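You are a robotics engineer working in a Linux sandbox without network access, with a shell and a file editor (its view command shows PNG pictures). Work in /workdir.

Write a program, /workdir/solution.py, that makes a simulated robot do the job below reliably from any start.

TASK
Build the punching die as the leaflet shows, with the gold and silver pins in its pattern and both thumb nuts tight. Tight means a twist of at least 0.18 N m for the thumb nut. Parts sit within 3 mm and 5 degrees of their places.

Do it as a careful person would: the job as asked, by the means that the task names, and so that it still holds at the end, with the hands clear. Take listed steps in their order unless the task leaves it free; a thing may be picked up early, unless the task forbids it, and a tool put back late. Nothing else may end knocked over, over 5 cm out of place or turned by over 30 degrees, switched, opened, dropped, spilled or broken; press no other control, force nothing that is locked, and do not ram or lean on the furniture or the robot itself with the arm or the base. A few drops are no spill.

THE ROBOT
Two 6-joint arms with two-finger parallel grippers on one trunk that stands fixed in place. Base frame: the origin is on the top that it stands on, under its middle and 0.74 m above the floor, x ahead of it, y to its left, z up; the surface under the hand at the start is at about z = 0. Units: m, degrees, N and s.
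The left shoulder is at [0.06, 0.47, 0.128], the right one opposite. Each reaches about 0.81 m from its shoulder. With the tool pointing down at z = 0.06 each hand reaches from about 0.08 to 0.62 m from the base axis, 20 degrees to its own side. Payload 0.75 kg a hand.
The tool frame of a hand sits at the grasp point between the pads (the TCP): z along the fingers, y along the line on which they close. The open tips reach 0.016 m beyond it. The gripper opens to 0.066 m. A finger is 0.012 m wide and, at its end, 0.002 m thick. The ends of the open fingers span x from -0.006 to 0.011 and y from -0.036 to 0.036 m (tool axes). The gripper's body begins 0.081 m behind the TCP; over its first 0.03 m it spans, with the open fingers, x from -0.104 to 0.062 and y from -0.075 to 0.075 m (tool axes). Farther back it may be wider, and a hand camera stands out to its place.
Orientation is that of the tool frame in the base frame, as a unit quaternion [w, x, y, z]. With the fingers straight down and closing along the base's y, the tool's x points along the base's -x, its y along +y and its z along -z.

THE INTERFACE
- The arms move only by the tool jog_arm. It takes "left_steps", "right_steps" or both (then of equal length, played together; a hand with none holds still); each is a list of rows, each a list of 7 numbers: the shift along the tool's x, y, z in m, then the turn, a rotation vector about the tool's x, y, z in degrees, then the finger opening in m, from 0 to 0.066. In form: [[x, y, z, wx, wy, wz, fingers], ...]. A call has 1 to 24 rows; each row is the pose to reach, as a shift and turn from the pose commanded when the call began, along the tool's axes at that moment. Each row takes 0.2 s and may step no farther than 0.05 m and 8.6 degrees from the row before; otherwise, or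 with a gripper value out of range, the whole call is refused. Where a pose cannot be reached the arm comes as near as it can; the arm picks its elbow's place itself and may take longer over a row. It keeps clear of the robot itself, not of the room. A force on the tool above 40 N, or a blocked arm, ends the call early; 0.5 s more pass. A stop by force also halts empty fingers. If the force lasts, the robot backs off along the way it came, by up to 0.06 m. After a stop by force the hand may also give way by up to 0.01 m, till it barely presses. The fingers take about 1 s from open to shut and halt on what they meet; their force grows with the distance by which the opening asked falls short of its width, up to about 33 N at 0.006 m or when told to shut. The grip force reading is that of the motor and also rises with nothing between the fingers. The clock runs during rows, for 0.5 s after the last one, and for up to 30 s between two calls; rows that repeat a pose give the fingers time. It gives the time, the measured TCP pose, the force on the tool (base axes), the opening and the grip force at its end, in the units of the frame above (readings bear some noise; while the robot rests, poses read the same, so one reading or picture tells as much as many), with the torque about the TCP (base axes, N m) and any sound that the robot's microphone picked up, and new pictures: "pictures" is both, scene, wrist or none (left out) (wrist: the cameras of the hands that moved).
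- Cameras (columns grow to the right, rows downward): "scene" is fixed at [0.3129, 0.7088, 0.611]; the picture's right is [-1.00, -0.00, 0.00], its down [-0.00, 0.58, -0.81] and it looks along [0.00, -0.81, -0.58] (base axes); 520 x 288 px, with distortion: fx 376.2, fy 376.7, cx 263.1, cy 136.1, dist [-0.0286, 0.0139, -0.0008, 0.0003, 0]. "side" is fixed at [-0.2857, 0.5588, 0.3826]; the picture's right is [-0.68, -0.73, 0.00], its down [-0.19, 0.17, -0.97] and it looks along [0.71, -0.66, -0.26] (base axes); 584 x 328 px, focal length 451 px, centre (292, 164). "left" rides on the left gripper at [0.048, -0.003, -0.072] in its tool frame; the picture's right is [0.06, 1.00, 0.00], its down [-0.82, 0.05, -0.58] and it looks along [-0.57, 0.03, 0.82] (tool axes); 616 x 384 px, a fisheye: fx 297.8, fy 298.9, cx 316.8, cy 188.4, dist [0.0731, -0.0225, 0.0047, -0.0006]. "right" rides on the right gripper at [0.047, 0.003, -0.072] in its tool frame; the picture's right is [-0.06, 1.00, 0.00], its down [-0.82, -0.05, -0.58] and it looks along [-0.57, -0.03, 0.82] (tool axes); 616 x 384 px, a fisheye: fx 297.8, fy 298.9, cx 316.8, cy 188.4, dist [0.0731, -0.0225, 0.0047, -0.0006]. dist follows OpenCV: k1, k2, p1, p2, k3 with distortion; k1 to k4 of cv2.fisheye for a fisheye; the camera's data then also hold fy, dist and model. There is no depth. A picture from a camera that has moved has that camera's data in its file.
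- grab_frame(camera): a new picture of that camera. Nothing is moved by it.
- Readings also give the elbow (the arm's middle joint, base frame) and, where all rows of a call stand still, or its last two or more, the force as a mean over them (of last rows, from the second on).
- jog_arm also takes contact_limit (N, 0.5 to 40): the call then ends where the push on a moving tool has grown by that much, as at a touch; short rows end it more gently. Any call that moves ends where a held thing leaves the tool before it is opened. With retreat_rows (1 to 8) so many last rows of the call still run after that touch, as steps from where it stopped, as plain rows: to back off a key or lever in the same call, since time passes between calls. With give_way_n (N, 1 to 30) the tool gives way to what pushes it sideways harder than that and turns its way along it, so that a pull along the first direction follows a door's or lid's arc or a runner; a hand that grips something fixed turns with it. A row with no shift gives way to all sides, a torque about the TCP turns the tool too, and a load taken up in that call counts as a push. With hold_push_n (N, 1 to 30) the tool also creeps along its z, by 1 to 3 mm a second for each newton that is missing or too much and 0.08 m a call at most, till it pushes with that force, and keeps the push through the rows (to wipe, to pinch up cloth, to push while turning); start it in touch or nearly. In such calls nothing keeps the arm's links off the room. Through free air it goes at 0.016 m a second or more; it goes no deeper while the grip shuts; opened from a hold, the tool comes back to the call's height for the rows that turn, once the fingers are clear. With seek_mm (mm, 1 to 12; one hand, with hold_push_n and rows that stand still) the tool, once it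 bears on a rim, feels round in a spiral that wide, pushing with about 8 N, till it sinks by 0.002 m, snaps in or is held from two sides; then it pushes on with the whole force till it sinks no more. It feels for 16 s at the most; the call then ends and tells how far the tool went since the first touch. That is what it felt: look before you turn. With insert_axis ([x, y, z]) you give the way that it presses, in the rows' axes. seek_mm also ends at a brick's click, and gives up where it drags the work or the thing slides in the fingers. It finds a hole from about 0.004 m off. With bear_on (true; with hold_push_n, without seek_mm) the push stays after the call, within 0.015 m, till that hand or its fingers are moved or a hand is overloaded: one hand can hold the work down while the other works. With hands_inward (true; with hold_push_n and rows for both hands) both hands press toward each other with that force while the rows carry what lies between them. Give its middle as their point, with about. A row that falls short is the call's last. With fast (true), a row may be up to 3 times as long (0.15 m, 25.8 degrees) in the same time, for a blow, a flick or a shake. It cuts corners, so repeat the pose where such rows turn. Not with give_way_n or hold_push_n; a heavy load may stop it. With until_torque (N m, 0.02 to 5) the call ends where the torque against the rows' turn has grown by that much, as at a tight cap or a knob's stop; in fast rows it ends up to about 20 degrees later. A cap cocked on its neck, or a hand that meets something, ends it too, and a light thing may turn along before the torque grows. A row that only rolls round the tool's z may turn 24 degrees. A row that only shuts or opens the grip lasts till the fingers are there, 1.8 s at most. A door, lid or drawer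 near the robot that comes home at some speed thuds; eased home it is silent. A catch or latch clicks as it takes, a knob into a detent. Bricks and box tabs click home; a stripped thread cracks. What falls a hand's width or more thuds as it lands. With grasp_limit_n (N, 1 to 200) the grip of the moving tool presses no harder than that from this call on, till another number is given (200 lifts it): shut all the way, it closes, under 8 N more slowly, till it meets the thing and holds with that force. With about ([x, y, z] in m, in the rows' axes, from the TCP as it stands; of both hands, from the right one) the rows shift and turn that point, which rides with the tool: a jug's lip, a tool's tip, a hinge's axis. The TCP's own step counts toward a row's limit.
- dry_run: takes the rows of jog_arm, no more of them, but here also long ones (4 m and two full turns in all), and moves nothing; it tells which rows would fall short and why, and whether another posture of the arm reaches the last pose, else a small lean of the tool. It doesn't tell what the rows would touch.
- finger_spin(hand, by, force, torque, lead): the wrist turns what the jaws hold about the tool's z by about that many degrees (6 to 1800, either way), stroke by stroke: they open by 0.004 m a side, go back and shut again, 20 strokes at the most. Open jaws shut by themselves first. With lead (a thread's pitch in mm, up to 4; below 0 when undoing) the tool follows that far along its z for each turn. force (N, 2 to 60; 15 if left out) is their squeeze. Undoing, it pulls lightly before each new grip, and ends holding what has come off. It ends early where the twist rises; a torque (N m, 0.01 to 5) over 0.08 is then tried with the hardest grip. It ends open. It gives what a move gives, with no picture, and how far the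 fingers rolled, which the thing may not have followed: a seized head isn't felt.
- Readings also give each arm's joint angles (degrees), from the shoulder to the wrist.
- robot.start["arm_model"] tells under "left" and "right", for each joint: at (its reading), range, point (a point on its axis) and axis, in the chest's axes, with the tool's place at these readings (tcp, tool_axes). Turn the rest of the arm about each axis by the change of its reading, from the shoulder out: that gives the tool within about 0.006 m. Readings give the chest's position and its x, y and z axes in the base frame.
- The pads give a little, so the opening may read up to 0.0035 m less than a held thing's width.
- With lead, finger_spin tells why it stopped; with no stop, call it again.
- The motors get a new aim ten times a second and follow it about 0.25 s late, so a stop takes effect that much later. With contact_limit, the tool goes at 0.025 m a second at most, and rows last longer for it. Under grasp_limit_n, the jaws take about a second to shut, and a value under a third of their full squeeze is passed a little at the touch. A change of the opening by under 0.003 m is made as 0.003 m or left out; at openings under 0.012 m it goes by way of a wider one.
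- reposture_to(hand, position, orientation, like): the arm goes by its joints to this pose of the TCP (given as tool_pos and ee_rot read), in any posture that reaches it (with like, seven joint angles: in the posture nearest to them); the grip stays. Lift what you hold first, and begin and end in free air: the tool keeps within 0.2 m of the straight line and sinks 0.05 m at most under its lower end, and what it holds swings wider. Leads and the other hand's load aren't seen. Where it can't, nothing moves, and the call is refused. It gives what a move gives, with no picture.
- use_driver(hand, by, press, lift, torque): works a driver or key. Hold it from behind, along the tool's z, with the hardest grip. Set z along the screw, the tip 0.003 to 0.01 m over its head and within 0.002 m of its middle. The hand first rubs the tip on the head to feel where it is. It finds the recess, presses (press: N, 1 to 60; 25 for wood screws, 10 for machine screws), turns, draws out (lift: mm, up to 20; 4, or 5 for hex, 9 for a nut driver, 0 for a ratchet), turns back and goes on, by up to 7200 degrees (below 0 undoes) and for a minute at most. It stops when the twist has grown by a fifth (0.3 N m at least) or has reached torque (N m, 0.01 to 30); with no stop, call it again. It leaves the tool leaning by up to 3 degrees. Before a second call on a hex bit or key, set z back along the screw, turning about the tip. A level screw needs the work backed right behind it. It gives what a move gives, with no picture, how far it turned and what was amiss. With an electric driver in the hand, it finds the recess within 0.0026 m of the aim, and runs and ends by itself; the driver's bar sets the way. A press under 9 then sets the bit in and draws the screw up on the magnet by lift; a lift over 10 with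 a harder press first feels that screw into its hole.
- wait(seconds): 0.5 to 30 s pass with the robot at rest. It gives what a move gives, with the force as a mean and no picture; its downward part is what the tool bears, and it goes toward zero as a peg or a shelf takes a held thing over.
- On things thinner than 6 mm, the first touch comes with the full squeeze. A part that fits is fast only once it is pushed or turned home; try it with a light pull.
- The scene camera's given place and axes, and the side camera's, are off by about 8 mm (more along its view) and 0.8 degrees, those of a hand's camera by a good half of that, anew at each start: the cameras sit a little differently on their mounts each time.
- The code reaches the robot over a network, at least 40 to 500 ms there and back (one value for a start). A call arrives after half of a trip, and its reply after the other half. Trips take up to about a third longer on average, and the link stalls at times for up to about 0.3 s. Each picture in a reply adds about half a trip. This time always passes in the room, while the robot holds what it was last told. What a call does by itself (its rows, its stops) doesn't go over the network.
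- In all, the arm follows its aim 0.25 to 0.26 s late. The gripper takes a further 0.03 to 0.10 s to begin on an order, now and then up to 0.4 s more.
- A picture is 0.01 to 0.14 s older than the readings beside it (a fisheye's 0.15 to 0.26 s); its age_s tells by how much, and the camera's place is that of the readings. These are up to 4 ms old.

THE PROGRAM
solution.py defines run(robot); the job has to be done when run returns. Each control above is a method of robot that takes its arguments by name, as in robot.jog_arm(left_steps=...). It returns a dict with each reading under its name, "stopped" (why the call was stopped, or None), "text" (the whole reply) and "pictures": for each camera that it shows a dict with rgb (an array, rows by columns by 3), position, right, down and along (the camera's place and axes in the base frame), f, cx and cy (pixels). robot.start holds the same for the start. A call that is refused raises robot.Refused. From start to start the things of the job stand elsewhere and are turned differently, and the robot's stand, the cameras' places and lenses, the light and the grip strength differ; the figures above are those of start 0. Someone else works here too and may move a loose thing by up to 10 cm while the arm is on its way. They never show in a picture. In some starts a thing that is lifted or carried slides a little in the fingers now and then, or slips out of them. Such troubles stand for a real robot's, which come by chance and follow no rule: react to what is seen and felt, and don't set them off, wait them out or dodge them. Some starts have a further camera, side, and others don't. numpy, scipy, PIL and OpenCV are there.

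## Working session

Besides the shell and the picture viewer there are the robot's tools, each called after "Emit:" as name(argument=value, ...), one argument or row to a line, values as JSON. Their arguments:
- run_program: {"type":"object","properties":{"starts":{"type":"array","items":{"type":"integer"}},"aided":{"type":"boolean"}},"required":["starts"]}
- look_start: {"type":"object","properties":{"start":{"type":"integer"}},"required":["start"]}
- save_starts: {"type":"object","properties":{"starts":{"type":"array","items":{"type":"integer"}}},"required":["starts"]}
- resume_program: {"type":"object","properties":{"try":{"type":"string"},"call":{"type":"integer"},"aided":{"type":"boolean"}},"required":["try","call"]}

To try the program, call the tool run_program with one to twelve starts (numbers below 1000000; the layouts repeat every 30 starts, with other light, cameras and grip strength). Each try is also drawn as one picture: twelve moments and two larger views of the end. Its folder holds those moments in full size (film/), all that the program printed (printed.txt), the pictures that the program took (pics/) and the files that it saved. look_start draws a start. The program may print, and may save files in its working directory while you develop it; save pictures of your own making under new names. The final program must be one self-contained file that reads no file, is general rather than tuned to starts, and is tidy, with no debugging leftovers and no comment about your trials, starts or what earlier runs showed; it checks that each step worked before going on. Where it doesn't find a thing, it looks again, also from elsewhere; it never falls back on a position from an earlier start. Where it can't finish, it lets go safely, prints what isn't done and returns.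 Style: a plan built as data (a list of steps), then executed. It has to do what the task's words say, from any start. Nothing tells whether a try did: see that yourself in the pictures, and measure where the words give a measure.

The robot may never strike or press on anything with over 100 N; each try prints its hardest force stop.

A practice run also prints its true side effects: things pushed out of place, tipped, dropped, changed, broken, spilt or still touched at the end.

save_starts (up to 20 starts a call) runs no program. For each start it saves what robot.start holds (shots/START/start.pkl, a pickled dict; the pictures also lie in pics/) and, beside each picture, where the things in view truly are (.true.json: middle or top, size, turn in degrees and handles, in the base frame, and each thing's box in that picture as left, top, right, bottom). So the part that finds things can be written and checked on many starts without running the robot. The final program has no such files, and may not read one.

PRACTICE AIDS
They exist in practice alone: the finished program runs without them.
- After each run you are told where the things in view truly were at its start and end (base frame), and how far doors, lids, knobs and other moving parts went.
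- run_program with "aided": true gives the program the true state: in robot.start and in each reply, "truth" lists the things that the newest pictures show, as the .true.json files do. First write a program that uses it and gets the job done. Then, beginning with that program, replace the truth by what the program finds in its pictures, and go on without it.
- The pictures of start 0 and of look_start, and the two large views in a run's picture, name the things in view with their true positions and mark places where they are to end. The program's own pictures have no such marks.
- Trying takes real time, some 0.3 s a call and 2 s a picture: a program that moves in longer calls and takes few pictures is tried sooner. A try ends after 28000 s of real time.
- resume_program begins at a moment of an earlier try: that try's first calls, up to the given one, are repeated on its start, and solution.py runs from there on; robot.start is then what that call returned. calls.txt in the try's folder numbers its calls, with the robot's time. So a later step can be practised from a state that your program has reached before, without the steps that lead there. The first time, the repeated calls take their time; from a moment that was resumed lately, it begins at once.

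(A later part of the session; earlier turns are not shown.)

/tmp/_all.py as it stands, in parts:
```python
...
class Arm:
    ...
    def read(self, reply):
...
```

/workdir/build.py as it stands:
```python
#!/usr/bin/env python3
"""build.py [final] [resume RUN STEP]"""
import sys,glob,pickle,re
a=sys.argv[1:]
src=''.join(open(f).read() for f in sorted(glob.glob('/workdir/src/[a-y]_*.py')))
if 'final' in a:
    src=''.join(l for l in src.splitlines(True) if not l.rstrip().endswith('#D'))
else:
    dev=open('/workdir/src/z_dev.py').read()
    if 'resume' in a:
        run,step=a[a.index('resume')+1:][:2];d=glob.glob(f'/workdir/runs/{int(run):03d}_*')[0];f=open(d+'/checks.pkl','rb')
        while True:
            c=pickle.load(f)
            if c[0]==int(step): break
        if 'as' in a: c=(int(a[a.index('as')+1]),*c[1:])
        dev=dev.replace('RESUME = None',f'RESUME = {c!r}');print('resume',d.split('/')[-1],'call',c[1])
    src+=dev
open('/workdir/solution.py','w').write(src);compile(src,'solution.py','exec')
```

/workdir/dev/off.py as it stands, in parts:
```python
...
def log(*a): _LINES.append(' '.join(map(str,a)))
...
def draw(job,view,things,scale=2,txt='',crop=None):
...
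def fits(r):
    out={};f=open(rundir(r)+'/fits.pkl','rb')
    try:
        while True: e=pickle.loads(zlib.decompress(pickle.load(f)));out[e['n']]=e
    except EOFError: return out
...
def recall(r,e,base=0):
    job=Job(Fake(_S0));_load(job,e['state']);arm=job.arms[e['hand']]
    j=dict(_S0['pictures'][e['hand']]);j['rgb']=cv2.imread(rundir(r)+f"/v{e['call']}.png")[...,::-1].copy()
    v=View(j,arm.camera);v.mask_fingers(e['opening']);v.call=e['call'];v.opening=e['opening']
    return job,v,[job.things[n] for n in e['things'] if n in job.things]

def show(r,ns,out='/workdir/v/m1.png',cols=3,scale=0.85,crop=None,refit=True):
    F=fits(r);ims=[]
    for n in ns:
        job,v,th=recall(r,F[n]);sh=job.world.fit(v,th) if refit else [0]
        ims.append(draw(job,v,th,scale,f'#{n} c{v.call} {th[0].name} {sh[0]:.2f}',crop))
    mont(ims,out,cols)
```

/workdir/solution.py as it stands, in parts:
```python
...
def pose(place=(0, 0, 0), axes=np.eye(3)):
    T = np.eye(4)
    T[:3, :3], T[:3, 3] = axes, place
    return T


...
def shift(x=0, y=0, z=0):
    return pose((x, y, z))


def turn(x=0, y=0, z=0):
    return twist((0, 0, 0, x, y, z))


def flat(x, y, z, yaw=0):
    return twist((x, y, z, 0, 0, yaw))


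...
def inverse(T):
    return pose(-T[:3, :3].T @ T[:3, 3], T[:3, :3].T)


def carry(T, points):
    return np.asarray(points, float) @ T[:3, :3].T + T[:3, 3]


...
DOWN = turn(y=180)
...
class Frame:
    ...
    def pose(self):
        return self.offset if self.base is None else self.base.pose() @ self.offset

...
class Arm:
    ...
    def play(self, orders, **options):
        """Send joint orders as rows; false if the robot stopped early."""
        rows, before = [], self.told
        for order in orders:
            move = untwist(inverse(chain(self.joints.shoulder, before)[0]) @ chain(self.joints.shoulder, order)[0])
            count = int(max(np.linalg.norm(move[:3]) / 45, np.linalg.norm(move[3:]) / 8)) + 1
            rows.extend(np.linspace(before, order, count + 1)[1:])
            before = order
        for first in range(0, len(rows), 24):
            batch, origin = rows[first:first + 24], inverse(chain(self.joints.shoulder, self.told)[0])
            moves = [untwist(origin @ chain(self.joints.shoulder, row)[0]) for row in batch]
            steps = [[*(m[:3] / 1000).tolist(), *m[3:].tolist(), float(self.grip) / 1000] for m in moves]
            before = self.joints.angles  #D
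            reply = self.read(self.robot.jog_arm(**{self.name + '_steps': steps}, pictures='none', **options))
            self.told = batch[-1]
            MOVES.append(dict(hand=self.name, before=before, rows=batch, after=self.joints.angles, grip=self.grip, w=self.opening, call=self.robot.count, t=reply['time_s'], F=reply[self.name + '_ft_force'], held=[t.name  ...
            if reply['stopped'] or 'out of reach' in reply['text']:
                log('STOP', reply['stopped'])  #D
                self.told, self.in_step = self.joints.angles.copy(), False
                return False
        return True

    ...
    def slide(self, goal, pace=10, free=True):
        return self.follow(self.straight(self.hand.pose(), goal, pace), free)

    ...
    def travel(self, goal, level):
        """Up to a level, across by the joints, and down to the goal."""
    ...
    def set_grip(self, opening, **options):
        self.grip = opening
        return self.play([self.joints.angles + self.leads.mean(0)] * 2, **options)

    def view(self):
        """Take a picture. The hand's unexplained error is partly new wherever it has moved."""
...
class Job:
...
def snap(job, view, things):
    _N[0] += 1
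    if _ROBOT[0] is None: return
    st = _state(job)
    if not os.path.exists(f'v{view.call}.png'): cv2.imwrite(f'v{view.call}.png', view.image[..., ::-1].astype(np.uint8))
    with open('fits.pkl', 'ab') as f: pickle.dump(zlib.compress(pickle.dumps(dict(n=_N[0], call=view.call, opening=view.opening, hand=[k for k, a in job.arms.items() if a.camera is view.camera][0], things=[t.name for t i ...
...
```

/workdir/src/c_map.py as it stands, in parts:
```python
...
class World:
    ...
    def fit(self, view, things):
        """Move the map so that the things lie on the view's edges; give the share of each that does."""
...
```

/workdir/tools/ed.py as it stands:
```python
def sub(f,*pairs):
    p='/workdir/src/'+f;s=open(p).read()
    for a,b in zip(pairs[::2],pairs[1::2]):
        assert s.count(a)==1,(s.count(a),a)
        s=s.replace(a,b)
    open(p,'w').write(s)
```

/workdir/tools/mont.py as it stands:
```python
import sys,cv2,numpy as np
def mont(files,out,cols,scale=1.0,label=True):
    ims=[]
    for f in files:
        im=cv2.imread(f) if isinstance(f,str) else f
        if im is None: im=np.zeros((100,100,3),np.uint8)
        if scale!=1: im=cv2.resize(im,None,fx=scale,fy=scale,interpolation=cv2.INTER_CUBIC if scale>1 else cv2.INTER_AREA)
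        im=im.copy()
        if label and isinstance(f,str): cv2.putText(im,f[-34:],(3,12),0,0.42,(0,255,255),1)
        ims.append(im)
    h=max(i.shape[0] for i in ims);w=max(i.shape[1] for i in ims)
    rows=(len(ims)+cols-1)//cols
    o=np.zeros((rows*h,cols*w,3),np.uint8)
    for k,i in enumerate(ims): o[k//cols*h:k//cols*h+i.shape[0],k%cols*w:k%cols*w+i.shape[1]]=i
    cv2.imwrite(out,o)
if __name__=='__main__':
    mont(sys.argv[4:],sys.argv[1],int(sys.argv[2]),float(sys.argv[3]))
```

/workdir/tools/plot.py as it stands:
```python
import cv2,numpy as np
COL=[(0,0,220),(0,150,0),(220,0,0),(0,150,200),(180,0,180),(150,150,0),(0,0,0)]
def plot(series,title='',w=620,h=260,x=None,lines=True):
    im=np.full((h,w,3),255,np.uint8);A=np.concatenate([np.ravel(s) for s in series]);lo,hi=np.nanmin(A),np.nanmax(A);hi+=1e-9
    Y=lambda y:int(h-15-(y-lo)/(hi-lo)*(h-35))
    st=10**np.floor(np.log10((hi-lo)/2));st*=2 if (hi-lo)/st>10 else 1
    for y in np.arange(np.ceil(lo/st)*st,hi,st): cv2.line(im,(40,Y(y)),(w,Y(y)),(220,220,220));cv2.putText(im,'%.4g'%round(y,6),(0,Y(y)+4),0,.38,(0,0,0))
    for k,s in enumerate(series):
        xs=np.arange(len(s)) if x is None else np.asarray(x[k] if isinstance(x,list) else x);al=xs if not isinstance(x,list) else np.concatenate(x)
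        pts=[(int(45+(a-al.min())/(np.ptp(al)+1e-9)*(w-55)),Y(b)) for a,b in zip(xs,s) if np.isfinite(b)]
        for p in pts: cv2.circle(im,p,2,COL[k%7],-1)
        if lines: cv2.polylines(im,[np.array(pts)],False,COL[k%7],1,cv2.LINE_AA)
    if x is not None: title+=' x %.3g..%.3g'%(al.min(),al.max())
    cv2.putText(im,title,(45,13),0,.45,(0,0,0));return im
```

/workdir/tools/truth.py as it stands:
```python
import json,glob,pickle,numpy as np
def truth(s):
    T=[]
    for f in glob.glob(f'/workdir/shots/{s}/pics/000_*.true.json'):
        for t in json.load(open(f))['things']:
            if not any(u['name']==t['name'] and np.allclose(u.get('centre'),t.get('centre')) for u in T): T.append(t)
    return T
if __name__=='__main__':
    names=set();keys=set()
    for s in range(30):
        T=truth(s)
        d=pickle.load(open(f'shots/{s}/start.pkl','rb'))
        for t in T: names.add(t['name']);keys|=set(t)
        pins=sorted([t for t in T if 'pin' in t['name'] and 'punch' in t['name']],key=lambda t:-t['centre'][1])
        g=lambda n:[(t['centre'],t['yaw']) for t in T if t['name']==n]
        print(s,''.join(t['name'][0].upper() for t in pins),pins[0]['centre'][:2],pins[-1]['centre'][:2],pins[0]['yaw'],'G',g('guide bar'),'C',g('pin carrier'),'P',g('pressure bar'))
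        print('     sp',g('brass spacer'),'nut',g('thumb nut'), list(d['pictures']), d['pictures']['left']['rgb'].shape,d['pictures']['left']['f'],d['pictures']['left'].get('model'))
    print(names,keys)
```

```bash
cd /workdir; cut -c1-150 runs/014*/log.txt | awk '/STEP 25/{p=1} p' | head -75; python3 - <<'E'
exec(open('/workdir/dev/off.py').read())
F=fits(14);print([(n,e['call'],e['things'][0]) for n,e in F.items() if n>104])
E
```

```text
[267] STEP 25 ('pick', 'left', 'pin 2') t 464.4 real 427.54
[269] choose 5.1 [-45.79  37.6   65.2   -1.06  65.57  -3.03] room 10.83
[272]  fit#108 rack:0.89 pin 1:0.70 pin 2:0.74 pin 3:0.84 prior 1.3 n 416
[273]   settle [0.99 0.02 1.46] [-0.31 -0.11  0.07]
[273]      step [ 0.   -0.14 -0.    0.2  -0.14 -0.16]
[274]   settle [-0.39  0.32  0.56] [-0.33  0.15  0.05]
[276]  fit#109 rack:0.97 pin 1:0.81 pin 2:0.89 prior 1.0 n 386
[276]   settle [0.1  0.27 0.6 ] [-0.15  0.02  0.13]
[277] grip 11.8 [ 1.04 -0.44  0.93  0.15  0.36  0.13]
[279]  fit#110 pin 2:0.75 prior 1.8 n 98
[279] held [-1.68  0.12 -0.22 -0.02  2.99 -0.17] 11.8
[279] STEP 26 ('fit_on', 'left', 'pin 2', np.float64(88.89999999999999), 65, 24) t 489.8 real 446.44
[279] choose 29.2 [-60.    17.31  96.01  -1.11  52.06  -1.97] room 0.29
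[281]  fit#111 die:0.94 guide bar:0.59 pin carrier:0.66 prior 1.2 n 342
[281]  fit#112 pin 2:0.75 prior 0.6 n 98
[281] at [ 0.74 -0.07 23.34  0.6  -0.34  0.05] w 11.8
[282]   settle [ 0.13  0.03 -1.21] [-0.12 -0.24  0.05]
[283]  fit#113 die:0.94 guide bar:0.83 pin carrier:0.75 prior 1.4 n 296
[283]  fit#114 pin 2:0.84 prior 1.3 n 98
[283] at [ 0.62  1.48  3.73  1.25 -0.77 -0.1 ] w 11.8
[283]   settle [ 0.98 -1.27 -0.73] [-1.29 -0.7   0.1 ]
[283]      step [ 0.    0.11 -0.    0.   -0.39  0.3 ]
[284]   settle [ 0.16 -0.16  0.98] [-1.19 -0.48  0.34]
[284]      step [ 0.   -0.15  0.    0.    0.   -0.12]
[285]   settle [-0.07  0.54 -0.69] [-0.9  -0.54 -0.15]
[285]      step [ 0.    0.   -0.    0.    0.11  0.43]
[286]   settle [ 1.57 -1.45 -0.43] [-1.36 -0.8   0.2 ]
[286]      step [ 0.    0.09 -0.    0.18 -0.49 -0.27]
[287]   settle [-0.38  0.7  -0.59] [-0.85 -0.44 -0.16]
[287]      step [ 0.   -0.   -0.    0.    0.18  0.12]
[288]   settle [ 0.31 -0.94 -0.54] [-1.26 -0.47 -0.19]
[288]      step [ 0.    0.08 -0.    0.   -0.24 -0.24]
[289]   settle [-0.23  0.43 -0.3 ] [-0.92 -0.41 -0.53]
[289]      step [0.   0.   0.   0.   0.11 0.31]
[290]   settle [-0.42  0.31 -0.32] [-1.03 -0.33 -0.29]
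[290]      step [ 0.   -0.    0.    0.    0.1  -0.23]
[292]  fit#115 die:0.94 guide bar:0.88 pin carrier:0.75 prior 1.0 n 297
[292]  fit#116 pin 2:0.86 prior 0.4 n 98
[292] at [-0.36 -0.17  3.18  0.77 -0.67  0.26] w 11.8
[292]   settle [ 0.03  0.4  -0.18] [-0.96 -0.34 -0.26]
[292]      step [0.  0.  0.  0.  0.  0.5]
[293]   settle [ 0.79  0.7  -0.18] [-1.05 -0.39  0.26]
[293]      step [ 0.    0.   -0.    0.28  0.   -0.41]
[294]   settle [-0.43 -0.35 -0.3 ] [-1.11 -0.1  -0.14]
[294]      step [ 0.    0.   -0.   -0.14  0.    0.11]
[295]   settle [-0.24 -0.15 -0.4 ] [-1.11 -0.1  -0.14]
[296] dipped [ 0.74 -0.05 -1.25  1.11 -1.15  0.08]
[297]  fit#117 die:0.89 guide bar:0.88 pin carrier:0.75 prior 0.7 n 288
[297]  fit#118 pin 2:0.89 prior 0.2 n 88
[297] at [ 0.82 -0.26 -1.19  1.11 -1.21  0.06] w 11.8
[297] Traceback (most recent call last):
  File "solution.py", line 1089, in run
    getattr(job, step[0])(*step[1:])
    ~~~~~~~~~~~~~~~~~~~~~^^^^^^^^^^^
  File "solution.py", line 971, in fit_on
    raise Trouble('not in')
<run_path>.Trouble: not in

[(105, 264, 'die'), (106, 264, 'pin carrier'), (107, 267, 'die'), (108, 272, 'rack'), (109, 276, 'rack'), (110, 279, 'pin 2'), (111, 281, 'die'), (112, 281, 'pin 2'), (113, 283, 'die'), (114, 283, 'pin 2'), (115, 292, 'die'), (116, 292, 'pin 2'), (117, 297, 'die'), (118, 297, 'pin 2')]
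```

```bash
cd /workdir; python3 - <<'E'
exec(open('/workdir/dev/off.py').read())
F=fits(14);L=max(F)
show(14,[48,51,57,97,101,L-11,L-9,L-8,L-7,L-6,L-1,L],cols=3,scale=0.85)
E
```

```text
(no output)
```

View /workdir/v/m1.png

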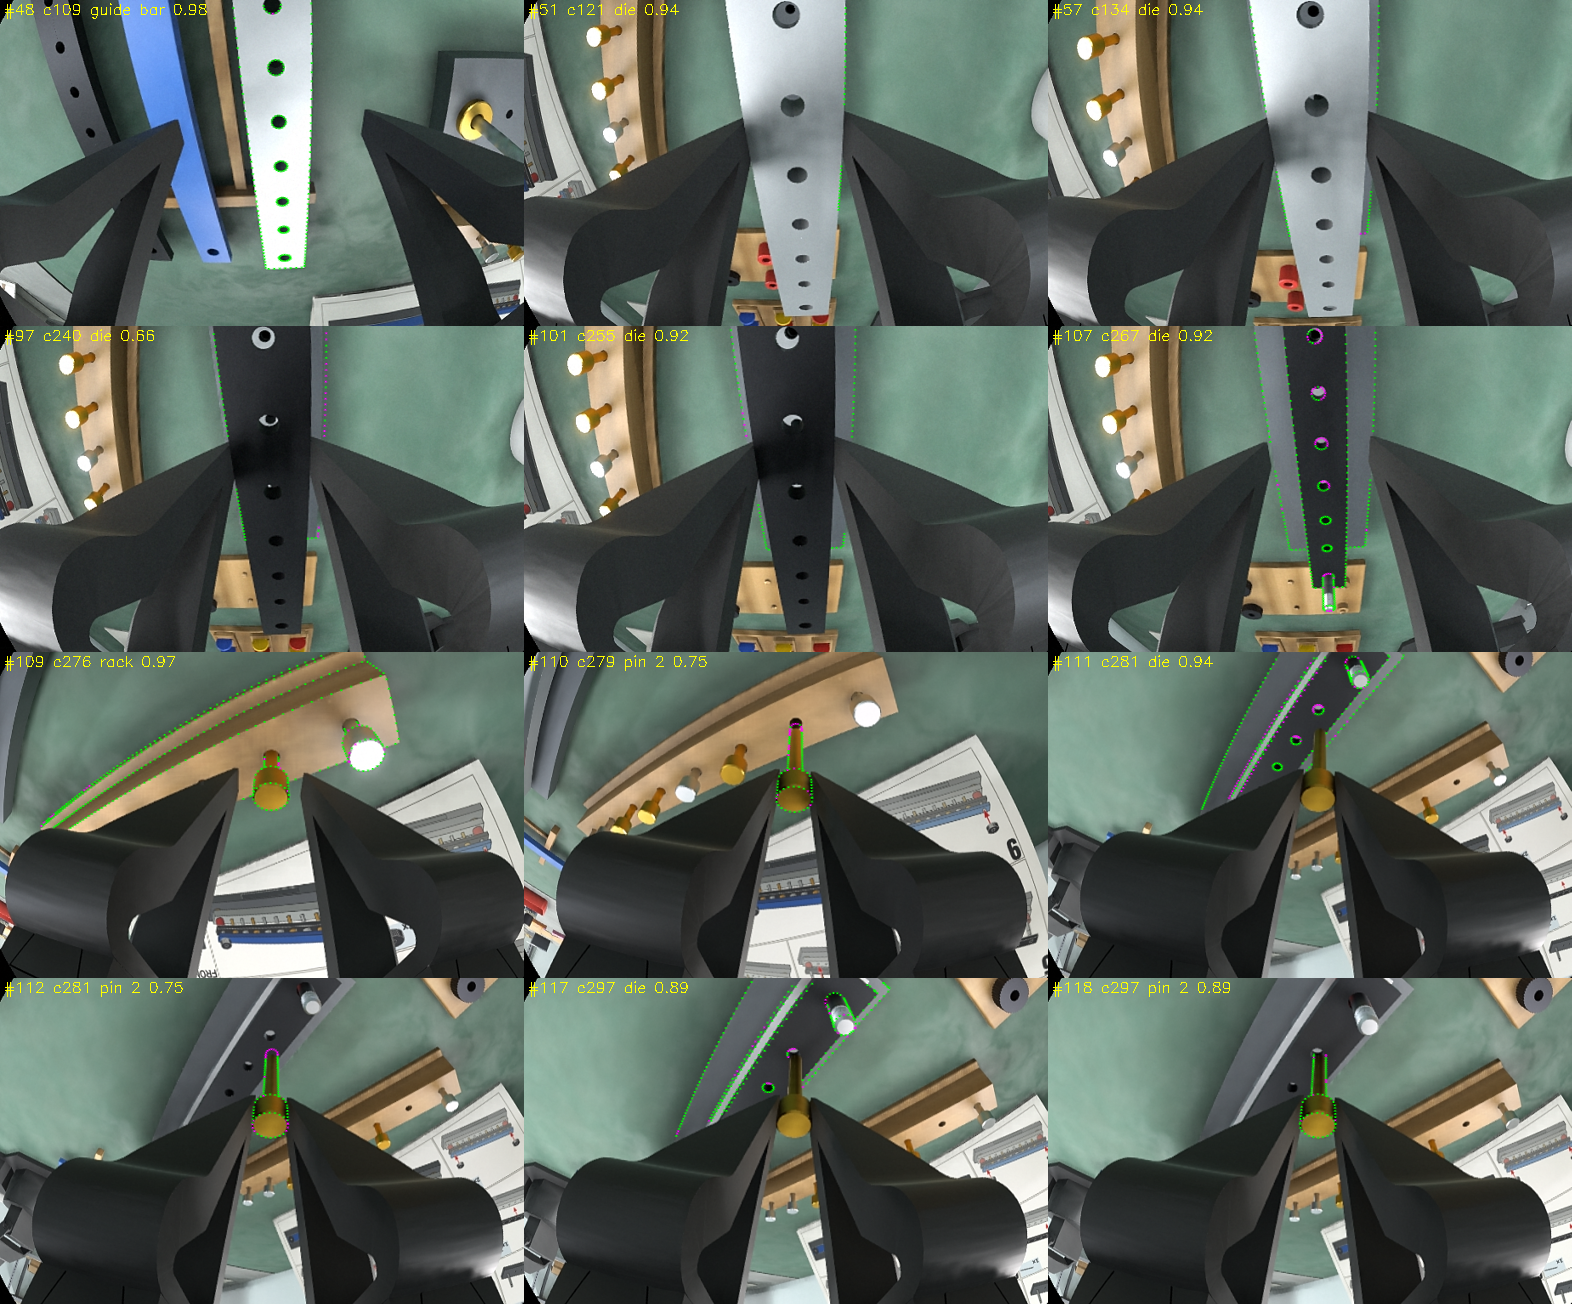

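```bash
cd /workdir; python3 - <<'E'
exec(open('/workdir/dev/off.py').read())
F=fits(14);ims=[]
for n in (110,112,114,116,118):
    job,v,th=recall(14,F[n]);job.world.fit(v,th);v.image=255*(v.image/255)**0.6
    c=(285,45,355,195)
    im=cv2.resize(v.image[c[1]:c[3],c[0]:c[2],::-1].astype(np.uint8),None,fx=4.5,fy=4.5,interpolation=cv2.INTER_CUBIC);ims.append(im)
for n in (110,112,114,116,118):
    job,v,th=recall(14,F[n]);job.world.fit(v,th);v.image=255*(v.image/255)**0.6
    ims.append(draw(job,v,th+[job.things['pin carrier']],4.5,str(n),c))
mont(ims,'v/m1.png',5)
E
```

```text
(no output)
```

View /workdir/v/m1.png

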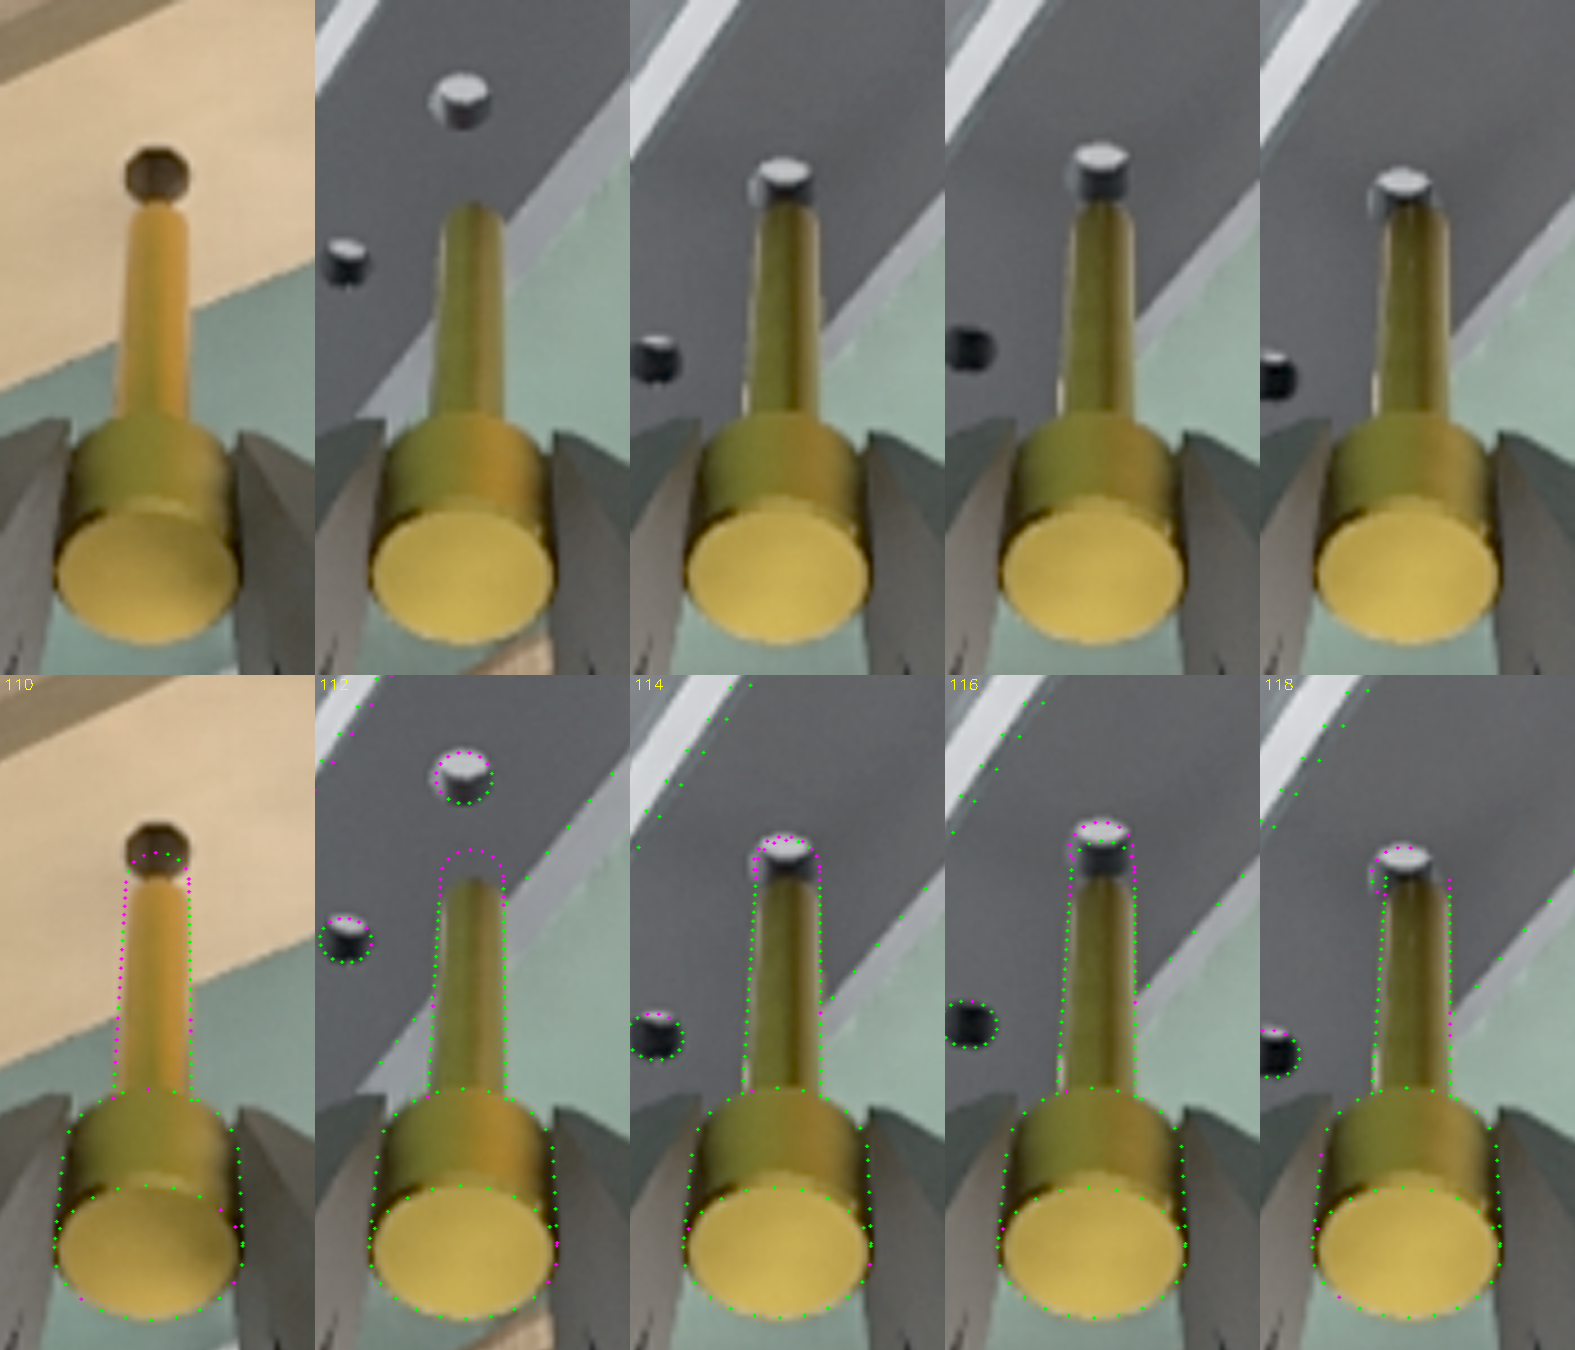

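```bash
cd /workdir
cat > src/y_exp.py <<'E'
def exp(self):
    arm=self.arms['left'];thing=self.things['pin 2']
    def pic(tag):
        v=arm.view();snap(self,v,[self.die]);log('pic',tag,_N[0],[t for t in arm.robot.last.get('truth',[]) if 'long' in t['name'] and t['centre'][0]<0.28]);return v
    T=flat(200,110,3,-70)@turn(y=-25)@inverse(flat(0,0,0,0))
    hold=flat(200,110,3,-70)@turn(y=-25)@shift(z=47)@DOWN@shift(-3,0,-12)
    arm.travel(hold,180);pic('held')
    arm.set_grip(40);arm.slide(shift(z=60)@arm.hand.pose());thing.known=False;thing.base=None
    arm.travel(flat(210,130,130,-70)@DOWN,130);pic('fallen')
    c=[t for t in arm.robot.last['truth'] if 'long' in t['name'] and t['centre'][0]<0.28][0];log(c)
    x,y=np.array(c['centre'][:2])*1000
    arm.grip=66
    for yaw in (-110,-65,-20):
        arm.travel(flat(x,y,36,yaw)@shift(x=20)@DOWN,40);pic('lying')
    P=carry(self.die.pose(),(121.9,0,92))
    for d in (15,-30,-60):
        arm.travel(flat(*P[:2],105,-60)@shift(x=d)@DOWN,140);pic('post')
    P=self.things['left nut'].pose()[:3,3]
    for d in (20,-20,-50):
        arm.travel(flat(*P[:2],48,0)@shift(x=d)@DOWN,140 if d==20 else 50);pic('nut')
Job.exp=exp
PLAN=PLAN[:26]+[('exp',)]
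E
./build.py resume 14 26
```

```text
resume 014_start10 call 279
```

Emit:
resume_program(
  try="014_start10",
  call=279,
  aided=true,
)

```text
start 10: the program ran to its end; ended at 545 s after 25 calls; force stops 0; side effects: none; picture: runs/015_start10/film.png
truly, at the start (base frame, m): guide bar middle [0.268, -0.259, 0.019], turned -6.0 degrees; pin carrier middle [0.257, -0.366, 0.016], turned -6.0 degrees; pressure bar middle [0.263, -0.314, 0.016], turned -6.0 degrees; long punch pin middle [0.453, 0.07, 0.032], turned -105.0 degrees; short punch pin middle [0.462, 0.105, 0.03], turned -105.0 degrees; long punch pin middle [0.444, 0.035, 0.032], turned -105.0 degrees; short punch pin middle [0.435, 0.0, 0.03], turned -105.0 degrees; short punch pin middle [0.407, -0.104, 0.03], turned -105.0 degrees; long punch pin middle [0.425, -0.035, 0.032], turned -105.0 degrees; short punch pin middle [0.398, -0.139, 0.03], turned -105.0 degrees; long punch pin middle [0.416, -0.069, 0.032], turned -105.0 degrees; brass spacer middle [0.281, 0.241, 0.021], turned -90.0 degrees; urethane buffer middle [0.341, 0.241, 0.02], turned -90.0 degrees; brass spacer middle [0.281, 0.181, 0.021], turned -90.0 degrees; urethane buffer middle [0.341, 0.181, 0.02], turned -90.0 degrees; thumb nut middle [0.401, 0.241, 0.017], turned 90.0 degrees
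truly, at the end (base frame, m): guide bar middle [0.298, -0.024, 0.03], turned 90.0 degrees; pin carrier middle [0.297, -0.025, 0.061], turned 90.0 degrees; pressure bar middle [0.263, -0.314, 0.016], turned -6.0 degrees; long punch pin middle [0.205, 0.14, 0.005], turned 9.0 degrees; short punch pin middle [0.462, 0.105, 0.03], turned -105.0 degrees; long punch pin middle [0.443, 0.035, 0.032], turned -105.0 degrees; short punch pin middle [0.434, 0.0, 0.03], turned -105.0 degrees; short punch pin middle [0.407, -0.104, 0.03], turned -105.0 degrees; long punch pin middle [0.425, -0.034, 0.032], turned -105.0 degrees; short punch pin middle [0.398, -0.139, 0.03], turned -105.0 degrees; long punch pin middle [0.416, -0.069, 0.032], turned -105.0 degrees; brass spacer middle [0.297, 0.097, 0.021], turned -104.0 degrees; urethane buffer middle [0.297, 0.098, 0.047], turned -103.0 degrees; brass spacer middle [0.297, -0.147, 0.021], turned -121.0 degrees; urethane buffer middle [0.297, -0.147, 0.047], turned -134.0 degrees; thumb nut middle [0.401, 0.241, 0.017], turned 90.0 degrees
all steps done 304 545.1
```

```bash
cd /workdir; cut -c1-250 runs/015*/log.txt; ls runs/015*/v*.png
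```

```text
[279] STEP 26 ('exp',) t 489.8 real 0.01
[282] pic held 1 [{'name': 'long punch pin', 'centre': [0.2, 0.123, 0.028], 'size': [0.013, 0.013, 0.051], 'yaw': -131.0, 'tilt': 15, 'foot_top_z': [0.001, 0.055]}]
[286] pic fallen 2 [{'name': 'long punch pin', 'centre': [0.205, 0.14, 0.005], 'size': [0.013, 0.013, 0.051], 'yaw': 9.0, 'tilt': 85, 'foot_top_z': [-0.006, 0.017]}]
[286] {'name': 'long punch pin', 'centre': [0.205, 0.14, 0.005], 'size': [0.013, 0.013, 0.051], 'yaw': 9.0, 'tilt': 85, 'foot_top_z': [-0.006, 0.017]}
[288] pic lying 3 [{'name': 'long punch pin', 'centre': [0.205, 0.14, 0.005], 'size': [0.013, 0.013, 0.051], 'yaw': 9.0, 'tilt': 85, 'foot_top_z': [-0.006, 0.017]}]
[290] pic lying 4 [{'name': 'long punch pin', 'centre': [0.205, 0.14, 0.005], 'size': [0.013, 0.013, 0.051], 'yaw': 9.0, 'tilt': 85, 'foot_top_z': [-0.006, 0.017]}]
[292] pic lying 5 [{'name': 'long punch pin', 'centre': [0.205, 0.14, 0.005], 'size': [0.013, 0.013, 0.051], 'yaw': 9.0, 'tilt': 85, 'foot_top_z': [-0.006, 0.017]}]
[294] pic post 6 [{'name': 'long punch pin', 'centre': [0.205, 0.14, 0.005], 'size': [0.013, 0.013, 0.051], 'yaw': 9.0, 'tilt': 85, 'foot_top_z': [-0.006, 0.017]}]
[296] pic post 7 [{'name': 'long punch pin', 'centre': [0.205, 0.14, 0.005], 'size': [0.013, 0.013, 0.051], 'yaw': 9.0, 'tilt': 85, 'foot_top_z': [-0.006, 0.017]}]
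[298] pic post 8 [{'name': 'long punch pin', 'centre': [0.205, 0.14, 0.005], 'size': [0.013, 0.013, 0.051], 'yaw': 9.0, 'tilt': 85, 'foot_top_z': [-0.006, 0.017]}]
[300] pic nut 9 [{'name': 'long punch pin', 'centre': [0.205, 0.14, 0.005], 'size': [0.013, 0.013, 0.051], 'yaw': 9.0, 'tilt': 85, 'foot_top_z': [-0.006, 0.017]}]
[302] pic nut 10 [{'name': 'long punch pin', 'centre': [0.205, 0.14, 0.005], 'size': [0.013, 0.013, 0.051], 'yaw': 9.0, 'tilt': 85, 'foot_top_z': [-0.006, 0.017]}]
[304] pic nut 11 [{'name': 'long punch pin', 'centre': [0.205, 0.14, 0.005], 'size': [0.013, 0.013, 0.051], 'yaw': 9.0, 'tilt': 85, 'foot_top_z': [-0.006, 0.017]}]
runs/015_start10/v282.png
runs/015_start10/v286.png
runs/015_start10/v288.png
runs/015_start10/v290.png
runs/015_start10/v292.png
runs/015_start10/v294.png
runs/015_start10/v296.png
runs/015_start10/v298.png
runs/015_start10/v300.png
runs/015_start10/v302.png
runs/015_start10/v304.png
```

```bash
cd /workdir && ls && ls src tools dev && wc -l src/*.py
```

```text
build.py
dev
pics
runs
shots
solution.py
src
start0
tools
v
dev:
ba.py
ba10.pkl
base0.py
cal_finger.py
e1.py
e2.py
e3.py
e4.py
e5.py
e6.py
fingers.pkl
kin.py
ld.py
mount.pkl
off.py
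t1.py
vis0.py
vis1.py
vis2.py

src:
a_geom.py
b_shape.py
c_map.py
d_kit.py
e_arm.py
f_job.py
y_exp.py
z_dev.py

tools:
ed.py
mont.py
plot.py
truth.py
  110 src/a_geom.py
  215 src/b_shape.py
  223 src/c_map.py
   46 src/d_kit.py
  186 src/e_arm.py
  250 src/f_job.py
   22 src/y_exp.py
   64 src/z_dev.py
 1116 total
```

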